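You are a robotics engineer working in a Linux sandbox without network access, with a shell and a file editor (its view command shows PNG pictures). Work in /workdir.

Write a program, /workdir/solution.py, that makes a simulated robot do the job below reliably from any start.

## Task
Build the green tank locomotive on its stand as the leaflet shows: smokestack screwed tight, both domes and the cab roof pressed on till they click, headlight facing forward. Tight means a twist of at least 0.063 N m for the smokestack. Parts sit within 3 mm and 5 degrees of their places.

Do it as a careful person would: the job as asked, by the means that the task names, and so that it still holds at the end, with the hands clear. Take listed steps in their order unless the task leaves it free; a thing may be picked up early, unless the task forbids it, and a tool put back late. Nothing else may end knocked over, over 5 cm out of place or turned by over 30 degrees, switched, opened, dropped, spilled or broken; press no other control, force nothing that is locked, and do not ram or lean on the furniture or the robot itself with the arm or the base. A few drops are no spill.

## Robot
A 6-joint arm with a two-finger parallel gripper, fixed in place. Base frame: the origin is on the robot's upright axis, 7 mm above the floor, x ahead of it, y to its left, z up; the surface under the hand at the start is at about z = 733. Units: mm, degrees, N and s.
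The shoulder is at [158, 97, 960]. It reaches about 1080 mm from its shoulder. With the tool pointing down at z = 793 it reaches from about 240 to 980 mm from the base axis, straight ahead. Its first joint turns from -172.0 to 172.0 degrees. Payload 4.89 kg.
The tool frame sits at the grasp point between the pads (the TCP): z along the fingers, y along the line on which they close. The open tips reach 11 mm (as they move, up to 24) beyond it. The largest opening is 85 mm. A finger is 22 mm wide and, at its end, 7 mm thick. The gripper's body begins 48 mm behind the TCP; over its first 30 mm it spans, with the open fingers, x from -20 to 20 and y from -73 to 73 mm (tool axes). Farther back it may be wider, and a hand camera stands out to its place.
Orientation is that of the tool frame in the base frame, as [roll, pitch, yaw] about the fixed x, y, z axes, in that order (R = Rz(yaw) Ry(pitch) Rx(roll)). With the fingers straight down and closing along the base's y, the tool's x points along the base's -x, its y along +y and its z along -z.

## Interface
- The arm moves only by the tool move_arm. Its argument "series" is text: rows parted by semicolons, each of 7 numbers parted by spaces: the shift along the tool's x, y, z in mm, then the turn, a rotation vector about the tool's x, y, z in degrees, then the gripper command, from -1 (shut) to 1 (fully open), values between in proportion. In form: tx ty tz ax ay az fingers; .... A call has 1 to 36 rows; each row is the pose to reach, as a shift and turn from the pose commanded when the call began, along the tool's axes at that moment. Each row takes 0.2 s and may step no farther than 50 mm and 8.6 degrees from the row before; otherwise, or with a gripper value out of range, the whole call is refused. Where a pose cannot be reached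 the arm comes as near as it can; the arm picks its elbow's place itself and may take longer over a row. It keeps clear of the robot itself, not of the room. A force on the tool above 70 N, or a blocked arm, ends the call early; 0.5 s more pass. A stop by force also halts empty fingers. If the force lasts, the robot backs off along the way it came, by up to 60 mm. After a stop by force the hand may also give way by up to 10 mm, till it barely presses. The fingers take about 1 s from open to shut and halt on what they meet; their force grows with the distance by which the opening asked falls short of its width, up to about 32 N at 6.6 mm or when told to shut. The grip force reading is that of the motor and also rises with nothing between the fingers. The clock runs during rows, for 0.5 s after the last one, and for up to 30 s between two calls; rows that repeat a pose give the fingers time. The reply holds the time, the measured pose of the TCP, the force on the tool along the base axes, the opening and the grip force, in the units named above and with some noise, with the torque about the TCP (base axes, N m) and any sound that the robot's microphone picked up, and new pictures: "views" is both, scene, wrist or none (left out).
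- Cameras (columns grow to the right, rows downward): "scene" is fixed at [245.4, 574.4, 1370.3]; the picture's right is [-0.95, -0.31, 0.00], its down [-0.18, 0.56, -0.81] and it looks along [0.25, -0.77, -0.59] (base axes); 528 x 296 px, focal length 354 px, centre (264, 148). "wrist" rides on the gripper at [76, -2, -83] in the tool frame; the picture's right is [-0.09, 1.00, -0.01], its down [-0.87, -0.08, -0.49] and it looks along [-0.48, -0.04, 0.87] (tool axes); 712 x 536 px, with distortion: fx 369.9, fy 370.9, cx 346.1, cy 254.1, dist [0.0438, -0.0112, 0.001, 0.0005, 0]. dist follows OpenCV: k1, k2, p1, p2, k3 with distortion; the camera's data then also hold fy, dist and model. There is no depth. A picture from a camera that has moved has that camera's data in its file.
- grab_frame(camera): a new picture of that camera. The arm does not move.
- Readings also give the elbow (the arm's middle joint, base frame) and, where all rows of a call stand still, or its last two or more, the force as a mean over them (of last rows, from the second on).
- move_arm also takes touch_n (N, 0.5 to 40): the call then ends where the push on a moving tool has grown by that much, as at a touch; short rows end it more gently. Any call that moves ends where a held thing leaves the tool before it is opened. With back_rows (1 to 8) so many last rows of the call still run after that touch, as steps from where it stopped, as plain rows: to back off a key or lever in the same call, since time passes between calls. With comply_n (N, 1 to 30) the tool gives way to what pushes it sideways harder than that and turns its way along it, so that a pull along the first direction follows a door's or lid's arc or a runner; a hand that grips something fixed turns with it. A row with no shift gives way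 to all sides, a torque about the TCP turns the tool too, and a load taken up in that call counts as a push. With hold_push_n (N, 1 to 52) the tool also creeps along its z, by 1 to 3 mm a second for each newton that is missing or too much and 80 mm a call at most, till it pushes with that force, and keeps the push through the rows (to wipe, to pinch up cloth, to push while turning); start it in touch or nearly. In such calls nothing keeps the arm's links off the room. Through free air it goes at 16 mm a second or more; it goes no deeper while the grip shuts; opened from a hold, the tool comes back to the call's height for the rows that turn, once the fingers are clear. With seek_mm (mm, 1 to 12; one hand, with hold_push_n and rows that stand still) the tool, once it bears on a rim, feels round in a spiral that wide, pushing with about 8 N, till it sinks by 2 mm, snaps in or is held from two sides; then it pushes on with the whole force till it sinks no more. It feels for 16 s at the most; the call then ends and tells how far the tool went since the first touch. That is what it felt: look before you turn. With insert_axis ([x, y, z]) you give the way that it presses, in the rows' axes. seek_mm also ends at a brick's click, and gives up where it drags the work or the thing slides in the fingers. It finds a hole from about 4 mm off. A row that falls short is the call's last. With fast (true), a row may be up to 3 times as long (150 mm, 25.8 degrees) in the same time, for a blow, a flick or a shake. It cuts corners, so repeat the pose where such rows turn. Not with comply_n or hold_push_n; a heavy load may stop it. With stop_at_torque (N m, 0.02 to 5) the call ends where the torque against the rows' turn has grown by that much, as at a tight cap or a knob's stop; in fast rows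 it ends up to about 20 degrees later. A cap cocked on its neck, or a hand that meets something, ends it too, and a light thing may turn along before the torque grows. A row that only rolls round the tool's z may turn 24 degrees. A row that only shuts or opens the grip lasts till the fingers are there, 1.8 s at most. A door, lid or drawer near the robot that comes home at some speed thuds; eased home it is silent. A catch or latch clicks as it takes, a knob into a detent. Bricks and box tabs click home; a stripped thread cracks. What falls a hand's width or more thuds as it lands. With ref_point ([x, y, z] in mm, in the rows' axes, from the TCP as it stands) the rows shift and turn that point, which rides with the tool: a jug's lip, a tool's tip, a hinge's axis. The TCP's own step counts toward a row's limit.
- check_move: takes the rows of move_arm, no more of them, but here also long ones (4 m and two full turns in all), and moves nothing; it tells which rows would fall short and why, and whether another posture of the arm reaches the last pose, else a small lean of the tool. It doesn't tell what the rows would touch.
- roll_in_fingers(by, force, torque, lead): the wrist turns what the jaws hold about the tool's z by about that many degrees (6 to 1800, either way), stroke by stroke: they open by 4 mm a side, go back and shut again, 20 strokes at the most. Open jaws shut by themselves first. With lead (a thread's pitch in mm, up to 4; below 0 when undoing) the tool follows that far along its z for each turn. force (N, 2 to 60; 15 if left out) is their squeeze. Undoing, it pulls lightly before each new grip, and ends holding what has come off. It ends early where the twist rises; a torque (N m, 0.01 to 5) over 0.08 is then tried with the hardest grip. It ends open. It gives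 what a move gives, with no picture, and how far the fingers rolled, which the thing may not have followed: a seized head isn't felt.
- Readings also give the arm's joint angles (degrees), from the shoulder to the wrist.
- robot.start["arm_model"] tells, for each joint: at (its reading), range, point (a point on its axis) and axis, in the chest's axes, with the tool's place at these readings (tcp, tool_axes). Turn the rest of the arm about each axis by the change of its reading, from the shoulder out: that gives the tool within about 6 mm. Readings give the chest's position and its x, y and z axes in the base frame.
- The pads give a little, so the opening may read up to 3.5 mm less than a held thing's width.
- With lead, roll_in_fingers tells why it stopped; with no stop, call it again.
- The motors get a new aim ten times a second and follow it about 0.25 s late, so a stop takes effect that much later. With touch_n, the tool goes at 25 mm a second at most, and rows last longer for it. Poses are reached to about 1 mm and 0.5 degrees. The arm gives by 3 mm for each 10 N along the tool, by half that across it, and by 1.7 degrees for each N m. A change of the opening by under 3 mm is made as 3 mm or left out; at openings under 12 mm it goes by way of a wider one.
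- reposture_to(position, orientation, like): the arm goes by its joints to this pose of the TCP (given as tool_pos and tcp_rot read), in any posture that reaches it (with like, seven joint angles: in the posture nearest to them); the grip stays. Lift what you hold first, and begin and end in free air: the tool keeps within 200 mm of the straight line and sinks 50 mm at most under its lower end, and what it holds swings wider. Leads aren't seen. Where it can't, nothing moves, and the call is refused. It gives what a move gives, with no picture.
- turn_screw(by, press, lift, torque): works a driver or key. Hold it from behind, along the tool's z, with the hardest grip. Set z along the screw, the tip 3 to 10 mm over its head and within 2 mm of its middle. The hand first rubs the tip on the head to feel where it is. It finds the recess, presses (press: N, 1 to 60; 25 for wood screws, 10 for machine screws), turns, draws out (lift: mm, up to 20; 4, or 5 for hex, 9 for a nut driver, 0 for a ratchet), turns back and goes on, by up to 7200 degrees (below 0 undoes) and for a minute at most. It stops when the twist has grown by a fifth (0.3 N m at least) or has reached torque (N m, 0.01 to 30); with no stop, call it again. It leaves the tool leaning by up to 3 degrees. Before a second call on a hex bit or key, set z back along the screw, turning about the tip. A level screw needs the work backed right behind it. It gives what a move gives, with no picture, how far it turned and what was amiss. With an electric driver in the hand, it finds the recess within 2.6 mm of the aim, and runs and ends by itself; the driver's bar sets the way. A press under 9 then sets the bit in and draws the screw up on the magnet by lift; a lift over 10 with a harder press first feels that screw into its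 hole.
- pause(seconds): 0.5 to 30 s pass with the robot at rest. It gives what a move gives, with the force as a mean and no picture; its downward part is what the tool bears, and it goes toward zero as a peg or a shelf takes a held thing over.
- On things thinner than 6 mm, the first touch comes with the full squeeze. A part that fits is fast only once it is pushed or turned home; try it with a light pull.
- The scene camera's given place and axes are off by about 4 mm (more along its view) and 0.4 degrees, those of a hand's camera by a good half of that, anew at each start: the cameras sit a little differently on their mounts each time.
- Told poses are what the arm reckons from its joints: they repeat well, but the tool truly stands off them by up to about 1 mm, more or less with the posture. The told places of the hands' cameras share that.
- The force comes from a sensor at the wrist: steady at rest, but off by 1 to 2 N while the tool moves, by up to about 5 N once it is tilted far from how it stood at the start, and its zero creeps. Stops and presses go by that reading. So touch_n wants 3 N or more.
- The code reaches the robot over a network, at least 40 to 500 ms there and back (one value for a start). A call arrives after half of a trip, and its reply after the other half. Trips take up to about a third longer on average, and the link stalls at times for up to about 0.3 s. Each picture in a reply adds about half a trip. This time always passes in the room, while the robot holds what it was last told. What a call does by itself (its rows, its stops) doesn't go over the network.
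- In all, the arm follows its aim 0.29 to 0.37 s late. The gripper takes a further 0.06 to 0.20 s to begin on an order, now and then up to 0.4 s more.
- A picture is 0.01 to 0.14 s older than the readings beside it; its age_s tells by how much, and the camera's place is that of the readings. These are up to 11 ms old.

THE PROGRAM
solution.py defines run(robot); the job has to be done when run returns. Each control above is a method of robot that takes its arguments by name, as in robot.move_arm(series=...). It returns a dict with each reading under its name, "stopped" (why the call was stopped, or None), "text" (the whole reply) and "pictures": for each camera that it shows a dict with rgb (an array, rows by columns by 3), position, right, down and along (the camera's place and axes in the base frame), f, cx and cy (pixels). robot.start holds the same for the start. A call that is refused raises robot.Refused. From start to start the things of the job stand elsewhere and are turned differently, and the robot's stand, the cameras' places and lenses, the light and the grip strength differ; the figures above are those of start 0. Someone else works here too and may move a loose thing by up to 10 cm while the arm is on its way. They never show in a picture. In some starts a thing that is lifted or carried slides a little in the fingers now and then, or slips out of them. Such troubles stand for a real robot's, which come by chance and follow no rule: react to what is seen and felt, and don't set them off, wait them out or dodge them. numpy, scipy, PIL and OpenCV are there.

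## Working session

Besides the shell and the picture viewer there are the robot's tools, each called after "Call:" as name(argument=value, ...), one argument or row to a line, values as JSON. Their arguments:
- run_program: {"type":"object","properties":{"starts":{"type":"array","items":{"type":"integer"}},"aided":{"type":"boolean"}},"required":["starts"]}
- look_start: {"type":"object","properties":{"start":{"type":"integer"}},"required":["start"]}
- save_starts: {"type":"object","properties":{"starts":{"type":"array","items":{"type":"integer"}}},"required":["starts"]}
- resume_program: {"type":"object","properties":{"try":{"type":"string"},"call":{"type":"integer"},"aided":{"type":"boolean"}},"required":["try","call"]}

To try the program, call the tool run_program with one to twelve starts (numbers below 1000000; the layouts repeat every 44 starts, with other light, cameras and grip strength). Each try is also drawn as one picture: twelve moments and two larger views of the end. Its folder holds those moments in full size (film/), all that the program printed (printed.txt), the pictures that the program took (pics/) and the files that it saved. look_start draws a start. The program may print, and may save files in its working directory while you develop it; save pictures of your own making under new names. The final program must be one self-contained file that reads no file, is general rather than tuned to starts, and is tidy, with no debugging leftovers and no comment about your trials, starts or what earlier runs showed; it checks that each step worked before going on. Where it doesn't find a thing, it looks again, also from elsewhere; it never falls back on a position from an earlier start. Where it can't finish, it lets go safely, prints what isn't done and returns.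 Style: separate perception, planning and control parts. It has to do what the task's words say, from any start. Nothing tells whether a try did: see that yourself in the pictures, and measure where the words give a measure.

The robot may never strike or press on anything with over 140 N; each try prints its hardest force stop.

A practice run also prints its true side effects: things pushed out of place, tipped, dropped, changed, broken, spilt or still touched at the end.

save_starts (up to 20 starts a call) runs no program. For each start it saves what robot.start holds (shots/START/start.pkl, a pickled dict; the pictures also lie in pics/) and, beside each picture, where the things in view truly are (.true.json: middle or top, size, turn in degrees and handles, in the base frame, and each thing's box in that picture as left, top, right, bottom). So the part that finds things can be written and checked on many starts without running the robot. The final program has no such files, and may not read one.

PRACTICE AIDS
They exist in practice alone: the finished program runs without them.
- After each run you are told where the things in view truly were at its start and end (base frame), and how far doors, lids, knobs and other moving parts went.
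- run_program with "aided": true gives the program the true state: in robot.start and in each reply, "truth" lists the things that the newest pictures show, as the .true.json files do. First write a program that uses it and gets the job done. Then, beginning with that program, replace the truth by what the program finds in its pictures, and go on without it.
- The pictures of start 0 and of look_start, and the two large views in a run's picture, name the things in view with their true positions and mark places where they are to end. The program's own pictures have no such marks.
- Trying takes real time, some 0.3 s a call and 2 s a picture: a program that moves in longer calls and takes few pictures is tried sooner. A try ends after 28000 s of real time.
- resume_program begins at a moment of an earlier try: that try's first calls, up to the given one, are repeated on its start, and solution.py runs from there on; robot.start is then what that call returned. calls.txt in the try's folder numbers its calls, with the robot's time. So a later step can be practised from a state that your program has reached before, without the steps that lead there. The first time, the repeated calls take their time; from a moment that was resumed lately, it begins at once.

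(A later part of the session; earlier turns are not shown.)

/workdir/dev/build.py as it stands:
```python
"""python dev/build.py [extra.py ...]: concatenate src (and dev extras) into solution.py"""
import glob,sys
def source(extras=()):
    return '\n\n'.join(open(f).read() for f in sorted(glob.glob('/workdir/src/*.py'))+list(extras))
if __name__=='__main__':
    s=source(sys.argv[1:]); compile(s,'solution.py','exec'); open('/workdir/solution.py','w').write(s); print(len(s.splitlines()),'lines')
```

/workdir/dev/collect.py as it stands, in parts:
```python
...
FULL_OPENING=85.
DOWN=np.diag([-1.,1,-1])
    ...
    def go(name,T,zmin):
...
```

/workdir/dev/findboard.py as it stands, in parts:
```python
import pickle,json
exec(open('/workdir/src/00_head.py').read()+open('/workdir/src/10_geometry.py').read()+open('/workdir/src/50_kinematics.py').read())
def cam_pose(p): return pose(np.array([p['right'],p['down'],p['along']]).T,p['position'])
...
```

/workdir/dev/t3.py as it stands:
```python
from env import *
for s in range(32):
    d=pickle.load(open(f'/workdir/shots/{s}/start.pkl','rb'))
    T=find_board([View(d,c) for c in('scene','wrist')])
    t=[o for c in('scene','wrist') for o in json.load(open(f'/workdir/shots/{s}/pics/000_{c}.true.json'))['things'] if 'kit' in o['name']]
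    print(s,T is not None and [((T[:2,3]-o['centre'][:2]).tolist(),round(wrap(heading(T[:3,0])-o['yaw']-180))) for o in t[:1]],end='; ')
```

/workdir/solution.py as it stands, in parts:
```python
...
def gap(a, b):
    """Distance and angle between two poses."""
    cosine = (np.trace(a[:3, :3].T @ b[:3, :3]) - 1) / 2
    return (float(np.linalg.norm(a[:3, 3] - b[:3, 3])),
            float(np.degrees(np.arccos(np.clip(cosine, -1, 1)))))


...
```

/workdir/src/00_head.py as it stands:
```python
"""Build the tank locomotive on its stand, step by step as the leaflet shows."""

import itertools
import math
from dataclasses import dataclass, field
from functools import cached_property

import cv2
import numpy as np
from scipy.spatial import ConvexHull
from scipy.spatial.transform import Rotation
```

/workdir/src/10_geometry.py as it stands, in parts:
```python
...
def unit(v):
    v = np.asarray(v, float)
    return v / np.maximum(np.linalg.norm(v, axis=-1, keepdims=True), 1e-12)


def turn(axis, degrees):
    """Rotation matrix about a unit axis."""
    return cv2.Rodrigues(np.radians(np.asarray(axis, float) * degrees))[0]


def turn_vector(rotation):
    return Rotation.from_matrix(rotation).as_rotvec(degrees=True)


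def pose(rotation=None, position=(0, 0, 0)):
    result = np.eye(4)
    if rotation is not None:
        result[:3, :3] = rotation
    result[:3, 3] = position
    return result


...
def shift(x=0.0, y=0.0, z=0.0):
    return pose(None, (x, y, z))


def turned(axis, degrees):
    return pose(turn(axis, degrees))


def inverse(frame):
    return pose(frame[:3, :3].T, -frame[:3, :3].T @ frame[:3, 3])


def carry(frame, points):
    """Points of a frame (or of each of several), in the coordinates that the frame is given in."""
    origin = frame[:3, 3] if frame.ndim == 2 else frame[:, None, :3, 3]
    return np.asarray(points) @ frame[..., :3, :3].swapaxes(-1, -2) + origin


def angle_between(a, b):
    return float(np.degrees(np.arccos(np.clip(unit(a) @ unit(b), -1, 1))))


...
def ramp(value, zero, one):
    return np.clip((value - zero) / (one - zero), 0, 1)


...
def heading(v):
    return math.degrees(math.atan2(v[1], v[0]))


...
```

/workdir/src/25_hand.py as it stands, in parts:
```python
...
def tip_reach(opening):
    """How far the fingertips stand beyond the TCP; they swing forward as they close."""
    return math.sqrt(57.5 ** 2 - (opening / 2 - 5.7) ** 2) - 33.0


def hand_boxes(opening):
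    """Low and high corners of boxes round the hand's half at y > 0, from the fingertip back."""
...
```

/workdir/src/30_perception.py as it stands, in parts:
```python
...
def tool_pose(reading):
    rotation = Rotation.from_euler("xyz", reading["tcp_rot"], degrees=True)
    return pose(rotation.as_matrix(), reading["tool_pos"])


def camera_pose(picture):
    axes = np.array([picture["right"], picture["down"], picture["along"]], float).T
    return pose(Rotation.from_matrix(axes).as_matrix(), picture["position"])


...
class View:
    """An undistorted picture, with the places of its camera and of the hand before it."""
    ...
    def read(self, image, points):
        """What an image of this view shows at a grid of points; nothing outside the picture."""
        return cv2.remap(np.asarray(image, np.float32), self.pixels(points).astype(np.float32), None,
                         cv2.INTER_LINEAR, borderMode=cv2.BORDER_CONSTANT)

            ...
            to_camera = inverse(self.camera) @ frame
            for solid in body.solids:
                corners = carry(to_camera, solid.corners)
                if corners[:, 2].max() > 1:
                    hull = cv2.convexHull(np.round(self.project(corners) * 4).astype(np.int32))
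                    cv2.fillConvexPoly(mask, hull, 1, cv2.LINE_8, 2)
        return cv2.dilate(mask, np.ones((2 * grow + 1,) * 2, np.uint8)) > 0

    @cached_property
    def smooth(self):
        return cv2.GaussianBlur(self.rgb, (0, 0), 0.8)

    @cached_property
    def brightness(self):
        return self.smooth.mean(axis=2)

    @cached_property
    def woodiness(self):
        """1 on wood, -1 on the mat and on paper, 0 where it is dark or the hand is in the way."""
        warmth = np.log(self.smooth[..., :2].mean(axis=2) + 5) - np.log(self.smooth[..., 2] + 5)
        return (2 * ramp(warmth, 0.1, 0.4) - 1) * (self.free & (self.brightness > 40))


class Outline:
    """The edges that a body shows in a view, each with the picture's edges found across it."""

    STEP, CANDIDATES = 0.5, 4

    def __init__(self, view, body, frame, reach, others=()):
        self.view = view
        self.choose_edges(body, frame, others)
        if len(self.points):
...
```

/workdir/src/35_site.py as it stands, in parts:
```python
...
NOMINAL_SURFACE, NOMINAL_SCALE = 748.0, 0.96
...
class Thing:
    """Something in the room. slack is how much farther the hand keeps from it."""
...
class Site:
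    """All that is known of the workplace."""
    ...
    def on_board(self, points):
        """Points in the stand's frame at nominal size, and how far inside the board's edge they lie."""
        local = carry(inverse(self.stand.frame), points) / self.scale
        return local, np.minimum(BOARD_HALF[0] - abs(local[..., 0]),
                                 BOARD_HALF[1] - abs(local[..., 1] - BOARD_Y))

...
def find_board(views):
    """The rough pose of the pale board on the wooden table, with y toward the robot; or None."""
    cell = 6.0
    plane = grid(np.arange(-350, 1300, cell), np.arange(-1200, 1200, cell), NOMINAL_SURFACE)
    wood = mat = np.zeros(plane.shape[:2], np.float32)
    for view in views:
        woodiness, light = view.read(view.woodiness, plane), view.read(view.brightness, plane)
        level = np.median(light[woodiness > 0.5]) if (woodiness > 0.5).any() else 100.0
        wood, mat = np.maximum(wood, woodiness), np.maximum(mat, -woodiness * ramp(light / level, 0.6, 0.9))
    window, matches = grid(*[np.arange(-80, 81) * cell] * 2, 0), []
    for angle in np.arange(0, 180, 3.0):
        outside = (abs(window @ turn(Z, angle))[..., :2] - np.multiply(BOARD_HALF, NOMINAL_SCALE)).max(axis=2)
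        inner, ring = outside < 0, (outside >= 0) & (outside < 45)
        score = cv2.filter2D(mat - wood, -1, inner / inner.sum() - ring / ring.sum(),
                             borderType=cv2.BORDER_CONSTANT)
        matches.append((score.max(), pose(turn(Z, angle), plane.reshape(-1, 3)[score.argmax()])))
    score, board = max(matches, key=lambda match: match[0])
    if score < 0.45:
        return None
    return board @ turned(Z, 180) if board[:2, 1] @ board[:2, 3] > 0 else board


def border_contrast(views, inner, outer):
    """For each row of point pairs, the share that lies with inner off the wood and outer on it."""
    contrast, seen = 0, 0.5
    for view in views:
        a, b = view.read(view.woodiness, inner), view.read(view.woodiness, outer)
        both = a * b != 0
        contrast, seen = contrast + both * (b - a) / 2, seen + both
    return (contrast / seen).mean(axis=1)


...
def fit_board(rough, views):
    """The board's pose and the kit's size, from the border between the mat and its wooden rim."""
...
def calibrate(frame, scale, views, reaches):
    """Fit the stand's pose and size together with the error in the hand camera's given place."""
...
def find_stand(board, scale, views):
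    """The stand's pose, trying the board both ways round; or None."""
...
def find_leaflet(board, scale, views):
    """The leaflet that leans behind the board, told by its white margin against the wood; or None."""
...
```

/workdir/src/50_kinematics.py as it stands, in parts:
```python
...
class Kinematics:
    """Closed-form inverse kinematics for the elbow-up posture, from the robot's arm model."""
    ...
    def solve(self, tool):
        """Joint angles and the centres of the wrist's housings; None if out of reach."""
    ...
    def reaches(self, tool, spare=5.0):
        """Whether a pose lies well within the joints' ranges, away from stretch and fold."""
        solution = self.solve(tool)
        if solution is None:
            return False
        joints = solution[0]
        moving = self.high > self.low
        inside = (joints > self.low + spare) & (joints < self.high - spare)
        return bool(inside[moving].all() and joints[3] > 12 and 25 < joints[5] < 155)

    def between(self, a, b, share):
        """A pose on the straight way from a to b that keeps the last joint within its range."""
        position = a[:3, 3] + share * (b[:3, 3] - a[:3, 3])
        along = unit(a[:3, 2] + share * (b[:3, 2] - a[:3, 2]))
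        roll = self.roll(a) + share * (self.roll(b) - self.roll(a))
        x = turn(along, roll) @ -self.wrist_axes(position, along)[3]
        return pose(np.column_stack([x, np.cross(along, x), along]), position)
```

```bash
cd /workdir && python - <<'E'
p='/workdir/src/30_perception.py'; s=open(p).read()
i=s.index('    @cached_property\n    def woodiness'); j=s.index('class Outline')
s=s[:i]+'''    @cached_property
    def warmth(self):
        """High on wood, near zero on the mat and on paper; beside it, where that can be told."""
        warmth = np.log(self.smooth[..., 0] + 5) - np.log(self.smooth[..., 2] + 5)
        return np.dstack([warmth, self.free & (self.brightness > 40)])


'''+s[j:]
open(p,'w').write(s)
p='/workdir/src/35_site.py'; s=open(p).read()
s=s.replace('''        woodiness, light = view.read(view.woodiness, plane), view.read(view.brightness, plane)
''','''        warmth, light = view.read(view.warmth, plane), view.read(view.brightness, plane)
        woodiness = (2 * ramp(warmth[..., 0], 0.1, 0.4) - 1) * warmth[..., 1]
''')
s=s.replace('''        a, b = view.read(view.woodiness, inner), view.read(view.woodiness, outer)
        both = a * b != 0
        contrast, seen = contrast + both * (b - a) / 2, seen + both
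''','''        a, b = view.read(view.warmth, inner), view.read(view.warmth, outer)
        both = a[..., 1] * b[..., 1] > 0.99
        contrast, seen = contrast + both * np.tanh((b[..., 0] - a[..., 0]) / 0.25), seen + both
''')
open(p,'w').write(s)
p='/workdir/src/50_kinematics.py'; s=open(p).read()
s=s.replace("and joints[3] > 12 and 25 < joints[5] < 155)","and 12 < joints[3] < 155 and joints[4] < 208\n                    and 25 < joints[5] < 155)")
open(p,'w').write(s)
E
cat > src/55_planning.py <<'E'
# ======================================================================================
# Planning: free ways, viewpoints and grasps
# ======================================================================================

HOUSING_RADIUS = 62.0
MOST_LEAN = 62.0


def box_distances(boxes, points):
    """Each point's distance from the nearest of some boxes, along the axis that parts them most."""
    return np.maximum(boxes[:, :1] - points, points - boxes[:, 1:]).max(axis=2).min(axis=0)


def box_corners(boxes):
    return np.concatenate([boxes[:, ends, range(3)] for ends in itertools.product((0, 1), repeat=3)])


def alike(kind):
    """The turns of a part that leave it looking and fitting the same."""
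    spins = np.arange(0, 360, 15) if kind.spin == 1 else [0]
    return np.array([turned(Z, 360 * k / kind.turns) @ turned(Y, spin)
                     for k in range(kind.turns) for spin in spins])


@cache
def holds(kind, scale):
    """All ways to hold a part: the tool's poses in the part's frame, the widths and the costs."""
    options = []
    for grip in kind.grips:
        closing, level, width = AXES[grip.axis], AXES[1 - grip.axis], grip.width * scale
        patch = scale * np.array([level * u + Z * (z - np.mean(grip.heights)) for z in np.linspace(*grip.heights, 7)
                                  for u in np.linspace(-grip.length, grip.length, 5)])
        leans = [0] if grip.axis == kind.spin else range(-180, 180, 15)
        for side, lean in itertools.product((closing, -closing), leans):
            along = turn(closing, lean) @ -Z
            rotation = np.column_stack([np.cross(side, along), side, along])
            across, _, deep = (patch @ rotation).T
            for aside, short in itertools.product((0, 4, -4, 8, -8, 12, -12), (0, 2, 4.5, 7)):
                tip = min(deep.max() + 2, 11) - short
                covered = np.mean((abs(across - aside) < PAD_HALF - 0.5) & (deep < tip - 0.8))
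                for middle in grip.middles if covered > 0.4 else ():
                    centre = scale * (level * middle + Z * np.mean(grip.heights))
                    options.append((pose(rotation, centre + rotation @ (aside, 0, tip - tip_reach(width))), width,
                                    grip.cost + 0.06 * abs(middle) + 6 * (1 - covered) + 0.15 * (abs(aside) + short)))
    return [np.array(column) for column in zip(*options)]


@dataclass
class Stance:
    """The hand at a part: the tool's pose, the part's pose and how far the fingers may open."""
    cost: float = np.inf
    tool: np.ndarray = None
    part: np.ndarray = None
    opening: float = None


@dataclass
class Transfer:
    """One hold that suits both the place where a part lies and the place where it is to go."""
    width: float
    take: Stance
    leave: Stance


class Planner:
    """Finds poses and ways for the hand that keep clear of all that is known."""

    def __init__(self, start):
        self.kinematics = Kinematics(start)
        self.mount = inverse(tool_pose(start)) @ camera_pose(start["pictures"]["wrist"])
        self.site = None
        self.floor = NOMINAL_SURFACE + 70

    def gaps(self, boxes, frame, things, mirror=False):
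        """The distance from some boxes in a frame to each thing, where that is short, and to the floor."""
        back = inverse(frame)

        def distances(points):
            local = carry(back, points)
            local[:, 1] = abs(local[:, 1]) if mirror else local[:, 1]
            return box_distances(boxes, local)

        corners = box_corners(boxes)
        corners = carry(frame, np.vstack([corners, corners * (1, -1, 1)]) if mirror else corners)
        gaps = [corners[:, 2].min() - self.floor]
        for thing in things:
            least = max(corners[:, 2].min() - thing.corners[:, 2].max(),
                        distances(thing.centre[None])[0] - thing.body.radius)
            if least < 20:
                least = min(distances(carry(thing.frame, thing.body.wire)).min(),
                            thing.body.distance(carry(inverse(thing.frame), corners)).min())
            gaps.append(least - thing.slack)
        return np.array(gaps)

    def hand_gaps(self, tool, opening, things):
        return self.gaps(hand_boxes(opening), tool, things, mirror=True)

    def arm_fits(self, tool):
        """Whether the arm reaches a pose, with its wrist above the work and clear of the leaflet."""
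        if not self.kinematics.reaches(tool):
            return False
        if self.site is None:
            return True
        housings, leaflet = self.kinematics.solve(tool)[1], self.site.leaflet
        local = self.site.on_board(housings)[0]
        return bool(local[:, 2].min() > 110 + HOUSING_RADIUS and abs(local[:, 0]).max() < BOARD_HALF[0] + 130
                    and leaflet.body.distance(carry(inverse(leaflet.frame), housings)).min() > HOUSING_RADIUS + 15)

    def clearance(self, tool, opening, load=None):
        """The least room round the hand and its load, a Thing whose frame is given in the tool's."""
        if not self.arm_fits(tool):
            return -np.inf
        things = self.site.things if self.site else []
        least = self.hand_gaps(tool, opening, things).min()
        if load is not None:
            least = min(least, self.gaps(np.array([[load.body.low, load.body.high]]), tool @ load.frame, things).min())
        return least

    def routes(self, start, end, opening, load=None):
        """Lists of waypoints from start to end through free air, the shortest first."""
        ends = [(tool, max(self.clearance(tool, opening, load), -5) - 1) for tool in (start, end)]

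        def free(a, b):
            distance, roll = gap(a, b)[0], abs(self.kinematics.roll(a) - self.kinematics.roll(b))
            count = math.ceil(max(distance / 15, roll / 8, angle_between(a[:3, 2], b[:3, 2]) / 4, 1))
            for share in np.arange(1, count + 1) / count:
                tool = self.kinematics.between(a, b, share)
                wanted = min(12, *(room + 0.3 * np.linalg.norm(tool[:2, 3] - at[:2, 3]) for at, room in ends))
                if self.clearance(tool, opening, load) < wanted:
                    return False
            return True

        if free(start, end):
            yield [end]
        low, high = sorted((start[2, 3], end[2, 3]))
        front = self.site.stand.frame[:3, 1] if self.site else -unit(end[:3, 3] * (1, 1, 0))
        heights = [low + rise for rise in (40, 90) if low + rise < high - 20] + [high + rise for rise in (0, 35, 80, 140)]
        for aside, height in itertools.product((0, 70, -70, 140), heights):
            over = [shift(*(front * aside + Z * max(0, height - tool[2, 3]))) @ tool for tool in (start, end)]
            way = [start, *over, end]
            if all(free(*way[k:k + 2]) for k in (1, 0, 2)):
                yield [b for a, b in zip(way, way[1:]) if max(gap(a, b)) > 0.01]

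    def viewpoint(self, target, distance, bearing, slant, side=0.0):
        """The tool's pose for a look at target along a bearing, slanted from straight down."""
        ray = self.mount[:3, :3] @ unit((side, -0.22, 1))
        rotation = turn(Z, bearing) @ DOWN @ turn(Y, math.degrees(math.atan2(-ray[0], ray[2])) - slant)
        return pose(rotation, target - rotation @ (ray * distance + self.mount[:3, 3]))

    def viewpoints(self, target, distance, bearing, slant, side=0.0):
        """Free poses for that look or, failing that, for ones like it."""
        changes = itertools.product((0, 20, 45, 80, -30), (0, 25, -25, 60, -60, 100, -100, 180), (0, 15, -15, 30))
        for farther, swerve, lean in sorted(changes, key=lambda c: abs(c[0]) + abs(c[1]) + 2 * abs(c[2])):
            tool = self.viewpoint(target, distance + farther, bearing + swerve, slant + lean, side)
            if self.clearance(tool, FULL_OPENING) > 10:
                yield tool

    def stance(self, body, frames, hold, width, things, roll, most_lean, limit):
        """The best way, under a cost limit, to have the hand at a part that may lie in several frames."""
        tools = frames @ hold
        leans = np.degrees(np.arccos(np.clip(-tools[:, 2, 2], -1, 1)))
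        options = sorted((0.08 * leans[k] + 0.006 * abs(self.kinematics.roll(tools[k]) - roll), k)
                         for k in np.flatnonzero(leans <= most_lean))
        best = Stance(limit)
        softness = np.array([1.0] + [1.0 + 2 * thing.slack for thing in things])
        for cost, k in options:
            if cost >= best.cost:
                break
            tool = tools[k]
            if not (self.arm_fits(tool) and self.arm_fits(shift(z=50) @ tool) and self.arm_fits(tool @ shift(z=-45))):
                continue
            shut = self.hand_gaps(tool, width, things)
            for margin, price in ((16, 0), (8, 0.8)) if shut.min() > 0.7 else ():
                gaps = np.minimum(shut, self.hand_gaps(tool, width + margin, things))
                total = cost + price + 4 * np.exp(-np.maximum(gaps, 0) / softness).sum()
                if (gaps.min() > 0.7 and total < best.cost
                        and self.hand_gaps(tool, width + margin, [Thing(body, frames[k])])[1] > 1):
                    best = Stance(total, tool, frames[k], width + margin)
        return best if best.tool is not None else None

    def transfer(self, part, goals, tool, most_lean=MOST_LEAN):
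        """The best hold for bringing a part to one of several frames; None if no hold suits both."""
        frames = part.frame @ alike(part.kind)
        options, widths, costs = holds(part.kind, self.site.scale)
        leans = [np.degrees(np.arccos(np.clip(-(side[:, 2, :3] @ options[:, :3, 2].T).min(axis=0), -1, 1)))
                 for side in (frames, goals)]
        bounds = np.where((leans[0] <= MOST_LEAN) & (leans[1] <= most_lean), costs + 0.08 * sum(leans), np.inf)
        things = [thing for thing in self.site.things if thing is not part]
        best, least = None, 40.0
        for tried, k in enumerate(np.argsort(bounds)):
            if bounds[k] >= least or tried > (400 if best is None else 40):
                break
            take = self.stance(part.body, frames, options[k], widths[k], things, self.kinematics.roll(tool),
                               MOST_LEAN, least - costs[k] - 0.08 * leans[1][k])
            leave = take and self.stance(part.body, goals, options[k], widths[k], things,
                                         self.kinematics.roll(take.tool), most_lean, least - costs[k] - take.cost)
            if leave:
                best, least = Transfer(widths[k], take, leave), costs[k] + take.cost + leave.cost
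        return best
E
cat > src/70_control.py <<'E'
# ======================================================================================
# Control: moving the arm and the fingers
# ======================================================================================

class Setback(Exception):
    """A step did not work out; the job takes a new look and tries again."""


class Arm:
    """Turns poses into rows for the robot and keeps its newest readings."""

    ROW_MM, ROW_DEGREES, ROW_SECONDS, ROWS = 42.0, 7.6, 0.2, 36

    def __init__(self, robot, kinematics):
        self.robot, self.kinematics = robot, kinematics
        self.opening = FULL_OPENING
        self.reading = robot.start

    @property
    def tool(self):
        return tool_pose(self.reading)

    @property
    def width(self):
        return self.reading["width"]

    @property
    def force(self):
        return np.array(self.reading["ft_force"])

    def series(self, targets):
        """Rows from the measured pose, so that each move makes up for the last one's error."""
        back, rows, previous = inverse(self.tool), [], np.zeros(3)
        grip = float(np.clip(2 * self.opening / FULL_OPENING - 1, -1, 1))
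        for step in back @ np.array(targets):
            short = turn_vector(step[:3, :3])
            previous = min((short, short - 360 * unit(short)), key=lambda v: np.linalg.norm(v - previous))
            rows.append(" ".join(f"{v:.3f}" for v in (*step[:3, 3], *previous, grip)))
        return ";".join(rows)

    def send(self, targets, look=False, **options):
        self.reading = self.robot.move_arm(series=self.series(targets), views="wrist" if look else "none",
                                           **options)
        return self.reading

    def leg(self, a, b, pace=1.0, settle=True):
        """Rows from a to b, slowing down at the end if the tool is to come to rest there."""
        fine = [self.kinematics.between(a, b, share) for share in np.linspace(0, 1, 9)]
        steps = np.array([gap(p, q) for p, q in zip(fine, fine[1:])]).max(axis=0) * 8
        rows = max(steps[0] / self.ROW_MM, steps[1] / self.ROW_DEGREES) / pace
        weights = np.ones(max(1, math.ceil(rows)))
        if settle and rows * pace > 0.3:
            weights = np.append(np.ones(max(1, math.ceil(rows - 0.5))), [0.4, 0.1])
        return [self.kinematics.between(a, b, s) for s in np.cumsum(weights) / weights.sum()]

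    def rows(self, waypoints, pace=1.0):
        stops = [self.tool, *waypoints]
        return [row for a, b in zip(stops, stops[1:]) for row in self.leg(a, b, pace)]

    def can_follow(self, waypoints):
        """Ask the robot whether it would reach every pose on the way."""
        rows = self.rows(waypoints)
        rows = rows[::-1][::math.ceil(len(rows) / self.ROWS)][::-1]
        try:
            return "short" not in self.robot.check_move(series=self.series(rows))["text"]
        except self.robot.Refused:
            return False

    def follow(self, waypoints, pace=1.0, look=False):
        """Move through free air; a stop or a pose out of reach is a setback."""
        rows = self.rows(waypoints, pace) + [waypoints[-1]]
        while rows:
            count = len(rows) if len(rows) <= self.ROWS else min(self.ROWS - 1, len(rows) - 5)
            batch, rows = rows[:count], rows[count:]
            reply = self.send(batch + batch[-1:] * bool(rows), look and not rows)
            distance, angle = gap(self.tool, batch[-1])
            if reply["stopped"] or distance > 8 or angle > 2.5:
                raise Setback(f"the arm fell short of its aim ({reply['stopped']})")
            if rows:
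                rows = self.leg(self.tool, rows[0], settle=False) + rows[1:]
        return self.reading
E
cat > dev/record.py <<'E'
import pickle as _pk, time as _tm, traceback as _tb
_LOG=open('log.txt','w'); _REC=open('rec.pkl','wb'); _T0=_tm.time(); np.set_printoptions(precision=2,suppress=True,linewidth=200)
def log(*a): print(*a,file=_LOG,flush=True)
class Recorder:
    def __init__(s,robot):
        s.robot=robot; s.Refused=robot.Refused; s.n=0; s.start=robot.start; s.save('start',{},robot.start)
    def save(s,name,kw,r):
        q=dict(r)
        if q.get('pictures'): q['pictures']={c:{k:v for k,v in p.items() if k!='rgb'} for c,p in q['pictures'].items()}
        _pk.dump((s.n,name,kw,q),_REC); _REC.flush()
    def __getattr__(s,name):
        def call(**kw):
            s.n+=1
            try: r=getattr(s.robot,name)(**kw)
            except s.Refused as e:
                s.save(name,kw,{'refused':str(e)}); log(s.n,'REFUSED',name,e); raise
            s.save(name,kw,r); return r
        return call
E
cat > dev/collect2.py <<'E'
def run(robot):
    robot=Recorder(robot); pl=Planner(robot.start); arm=Arm(robot,pl.kinematics); tags={}
    def look(tag,*a):
        for tool in itertools.islice(pl.viewpoints(*a),6):
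            for way in itertools.islice(pl.routes(arm.tool,tool,85),3):
                if arm.can_follow(way):
                    r=arm.follow(way,look=True); tags[robot.n]=tag; log(robot.n,tag,len(way),np.round(gap(tool,pl.viewpoint(*a))),(inverse(tool)@arm.tool)[:3,3],turn_vector((inverse(tool)@arm.tool)[:3,:3]),r['time_s'],round(_tm.time()-_T0)); return View(r)
                log('cannot follow')
        log('NO VIEW',tag,a)
    B=find_board([View(robot.start,c) for c in('scene','wrist')]); bearing=heading(-B[:3,1])
    V=[look('survey',carry(B,[x,y,0]),310,bearing,5) for y,xs in ((95,(330,110,-110,-330)),(-75,(-330,-110,110,330))) for x in xs]; V=[v for v in V if v]
    B,s=fit_board(B,V); F=find_stand(B,s,V); L=find_leaflet(B,s,V); pl.site=Site(F,s,L); pl.floor=F[2,3]+55
    W=[look('stand',carry(F,[x,0,35]),d,bearing+y,sl) for y,sl,d,x in [(90,43,170,0),(0,48,140,50),(0,0,200,0),(0,48,140,-50),(-90,43,170,0),(180,10,190,0)]]; W=[v for v in W if v]
    F2,s2,C,sup=calibrate(F,s,W,(7,6,5,4,3,2,1.5,1,1,1))
    print(round(L.merit,2),round(s,4),round(s2,4),F2[:3,3],C[:3,3],turn_vector(C[:3,:3]),round(sup,2),round(_tm.time()-_T0))
    _pk.dump(tags,open('tags.pkl','wb'))
    # how well small corrections converge
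    T=arm.tool@shift(3,2,-4)@turned(Z,2)
    for i in range(4):
        arm.send([T,T]); log('settle',(inverse(T)@arm.tool)[:3,3],turn_vector((inverse(T)@arm.tool)[:3,:3]))
    for i in range(2):
        arm.send([arm.tool]*3); log('wait',(inverse(T)@arm.tool)[:3,3],turn_vector((inverse(T)@arm.tool)[:3,:3]))
    for dz in (20,-20,20,-20):
        arm.send([shift(z=dz*k/8)@T for k in (1,2,3,4,5,6,7,8,8)],touch_n=5); T=shift(z=dz)@T; log('z',(inverse(T)@arm.tool)[:3,3],turn_vector((inverse(T)@arm.tool)[:3,:3]))
E
python dev/build.py dev/record.py dev/collect2.py && cd dev && python t2.py && python t3.py
```

```text
1284 linesTraceback (most recent call last):
  File "/workdir/dev/t2.py", line 1, in <module>
    from env import *
  File "/workdir/dev/env.py", line 3, in <module>
    for _f in sorted(glob.glob('/workdir/src/*.py')): exec(compile(open(_f).read(),_f,'exec'))
                                                      ~~~~^^^^^^^^^^^^^^^^^^^^^^^^^^^^^^^^^^^^
  File "/workdir/src/55_planning.py", line 25, in <module>
    @cache
     ^^^^^
NameError: name 'cache' is not defined. Did you mean: 'lathe'?
```

Call:
run_program(
  starts=[12,16],
  aided=true,
)

```text
start 12: the program crashed; ended at 0 s after 0 calls; force stops 0; side effects: none; picture: runs/008_start12/film.png
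truly, at the start (base frame, mm): red driving wheelset middle [564.0, -236.0, 753.0], turned -168.0 degrees; red driving wheelset middle [833.0, -308.0, 757.0], turned -156.0 degrees; red driving wheelset middle [700.0, -403.0, 757.0], turned 131.0 degrees; can motor middle [820.0, -409.0, 761.0], turned -140.0 degrees; cylinder block middle [577.0, -627.0, 744.0], turned -53.0 degrees; running board middle [312.0, -411.0, 753.0], turned 22.0 degrees; side tank middle [738.0, -306.0, 757.0], turned -54.0 degrees; side tank middle [722.0, -179.0, 757.0], turned 4.0 degrees; green boiler middle [311.0, -737.0, 766.0], turned -27.0 degrees; green cab middle [183.0, -711.0, 763.0], turned 79.0 degrees; coal bunker middle [380.0, -507.0, 756.0], turned -14.0 degrees; cab roof middle [334.0, -625.0, 751.0], turned 56.0 degrees; smokestack middle [454.0, -360.0, 751.0], turned -79.0 degrees; green sand dome middle [561.0, -573.0, 751.0], turned -2.0 degrees; brass steam dome middle [418.0, -609.0, 753.0], turned -20.0 degrees; tank locomotive kit board middle [500.0, -470.0, 742.0], turned -145.0 degrees
truly, at the end (base frame, mm): red driving wheelset middle [564.0, -236.0, 753.0], turned -168.0 degrees; red driving wheelset middle [833.0, -308.0, 757.0], turned -156.0 degrees; red driving wheelset middle [700.0, -403.0, 757.0], turned 131.0 degrees; can motor middle [820.0, -409.0, 761.0], turned -140.0 degrees; cylinder block middle [577.0, -627.0, 744.0], turned -53.0 degrees; running board middle [312.0, -411.0, 753.0], turned 22.0 degrees; side tank middle [738.0, -306.0, 757.0], turned -54.0 degrees; side tank middle [722.0, -179.0, 757.0], turned 4.0 degrees; green boiler middle [311.0, -737.0, 766.0], turned -27.0 degrees; green cab middle [183.0, -711.0, 763.0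], turned 79.0 degrees; coal bunker middle [380.0, -507.0, 756.0], turned -14.0 degrees; cab roof middle [334.0, -625.0, 751.0], turned 56.0 degrees; smokestack middle [454.0, -360.0, 751.0], turned -79.0 degrees; green sand dome middle [561.0, -573.0, 751.0], turned -2.0 degrees; brass steam dome middle [418.0, -609.0, 753.0], turned -20.0 degrees; tank locomotive kit board middle [500.0, -470.0, 742.0], turned -145.0 degrees
Traceback (most recent call last):
  File "solution.py", line 981, in <module>
    @cache
     ^^^^^
NameError: name 'cache' is not defined. Did you mean: 'lathe'?

start 16: the program crashed; ended at 0 s after 0 calls; force stops 0; side effects: none; picture: runs/008_start16/film.png
truly, at the start (base frame, mm): red driving wheelset middle [712.0, -17.0, 752.0], turned -59.0 degrees; red driving wheelset middle [824.0, -272.0, 743.0], turned -39.0 degrees; red driving wheelset middle [469.0, -73.0, 752.0], turned 62.0 degrees; can motor middle [544.0, 1.0, 755.0], turned 27.0 degrees; cylinder block middle [630.0, 35.0, 748.0], turned -157.0 degrees; running board middle [475.0, -189.0, 749.0], turned -131.0 degrees; side tank middle [796.0, -98.0, 751.0], turned 18.0 degrees; side tank middle [629.0, -134.0, 751.0], turned 154.0 degrees; green boiler middle [354.0, -184.0, 760.0], turned 43.0 degrees; green cab middle [298.0, -275.0, 760.0], turned -126.0 degrees; coal bunker middle [272.0, -606.0, 749.0], turned -87.0 degrees; red headlight middle [224.0, -534.0, 745.0], turned 139.0 degrees; cab roof middle [186.0, -360.0, 746.0], turned -121.0 degrees; smokestack middle [381.0, -558.0, 746.0], turned -140.0 degrees; green sand dome middle [440.0, -440.0, 746.0], turned -15.0 degrees; brass steam dome middle [477.0, -424.0, 747.0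], turned 14.0 degrees
truly, at the end (base frame, mm): red driving wheelset middle [712.0, -17.0, 752.0], turned -59.0 degrees; red driving wheelset middle [824.0, -272.0, 743.0], turned -39.0 degrees; red driving wheelset middle [469.0, -73.0, 752.0], turned 62.0 degrees; can motor middle [544.0, 1.0, 755.0], turned 27.0 degrees; cylinder block middle [630.0, 35.0, 748.0], turned -157.0 degrees; running board middle [475.0, -189.0, 749.0], turned -131.0 degrees; side tank middle [796.0, -98.0, 751.0], turned 18.0 degrees; side tank middle [629.0, -134.0, 751.0], turned 154.0 degrees; green boiler middle [354.0, -184.0, 760.0], turned 43.0 degrees; green cab middle [298.0, -275.0, 760.0], turned -126.0 degrees; coal bunker middle [272.0, -606.0, 749.0], turned -87.0 degrees; red headlight middle [224.0, -534.0, 745.0], turned 139.0 degrees; cab roof middle [186.0, -360.0, 746.0], turned -121.0 degrees; smokestack middle [381.0, -558.0, 746.0], turned -140.0 degrees; green sand dome middle [440.0, -440.0, 746.0], turned -15.0 degrees; brass steam dome middle [477.0, -424.0, 747.0], turned 14.0 degrees
Traceback (most recent call last):
  File "solution.py", line 981, in <module>
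    @cache
     ^^^^^
NameError: name 'cache' is not defined. Did you mean: 'lathe'?
```

```bash
cd /workdir && sed -i 's/from functools import cached_property/from functools import cache, cached_property/' src/00_head.py && python dev/build.py dev/record.py dev/collect2.py && cd dev && python t2.py | sed -n '2,4p;9,11p' && python t3.py && cat > t4.py <<'E'
from env import *
D=pickle.load(open(f'/workdir/runs/007_start3/data.pkl','rb'))
B=find_board([View(D['start'],c) for c in('scene','wrist')]); pl=Planner(D['start']); cur=tool_pose(D['start']); bearing=heading(-B[:3,1])
def look(*a):
    global cur
    t=time.time()
    for tool in pl.viewpoints(*a):
        for way in pl.routes(cur,tool,85):
            print(len(way),np.round(gap(tool,pl.viewpoint(*a))),round(time.time()-t,2),end='; '); cur=tool; return
    print('none')
print()
[look(carry(B,[x,y,0]),310,bearing,5) for y,xs in ((95,(330,110,-110,-330)),(-75,(-330,-110,110,330))) for x in xs]
V=[View(d['r']) for d in D['data'] if d['name']=='survey']
B,s=fit_board(B,V); F=find_stand(B,s,V); L=find_leaflet(B,s,V); pl.site=Site(F,s,L); pl.floor=F[2,3]+55
[look(carry(F,[x,0,35]),d,bearing+y,sl) for y,sl,d,x in [(90,43,170,0),(0,48,140,50),(0,0,200,0),(0,48,140,-50),(-90,43,170,0),(180,10,190,0)]]
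E
python t4.py
```

```text
1284 lines
[ 548.15 -274.48  743.7 ] 54.29107830141131 0.9327780822205429 0.3938028812408447
[ 585.91 -302.19  742.56] 54.266251105169026 0.9327780822205429 (np.float64(0.7398205947124773), np.float64(12787.92416839016)) 0.3719949722290039
[ 786.38 -423.29  866.44] 49.60940803296292 0.691955768452091 0.24085617065429688
[ 615.07 -265.82  746.26] 57.75895883400742 0.9523739024972375 0.3415865898132324
[ 655.45 -291.39  745.84] 57.746175354176756 0.9523739024972375 (np.float64(0.5822292920148759), np.float64(14121.969465767088)) 0.4007563591003418
[ 776.74 -468.4   868.8 ] 57.486583693236305 0.48391444355778607 0.24559712409973145
0 []; 1 []; 2 []; 3 []; 4 [([18.0, 13.0], 1)]; 5 []; 6 []; 7 []; 8 []; 9 []; 10 [([0.0, 6.0], 2)]; 11 [([-7.0, -6.0], -1)]; 12 [([-4.0, 2.0], -2)]; 13 []; 14 []; 15 []; 16 []; 17 []; 18 []; 19 []; 20 []; 21 []; 22 []; 23 []; 24 []; 25 []; 26 [([-5.0, -15.0], 1)]; 27 [([6.0, -3.0], 1)]; 28 [([1.0, -1.0], -1)]; 29 []; 30 []; 31 []; 
1 [0. 0.] 0.01; 1 [0. 0.] 0.0; 1 [0. 0.] 0.0; 1 [0. 0.] 0.0; 1 [0. 0.] 0.0; 1 [0. 0.] 0.01; 1 [0. 0.] 0.0; 1 [0. 0.] 0.0; 1 [0. 0.] 0.02; 1 [0. 0.] 0.01; 1 [0. 0.] 0.01; 1 [0. 0.] 0.01; 1 [0. 0.] 0.01; 1 [17. 25.] 0.01; 
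```

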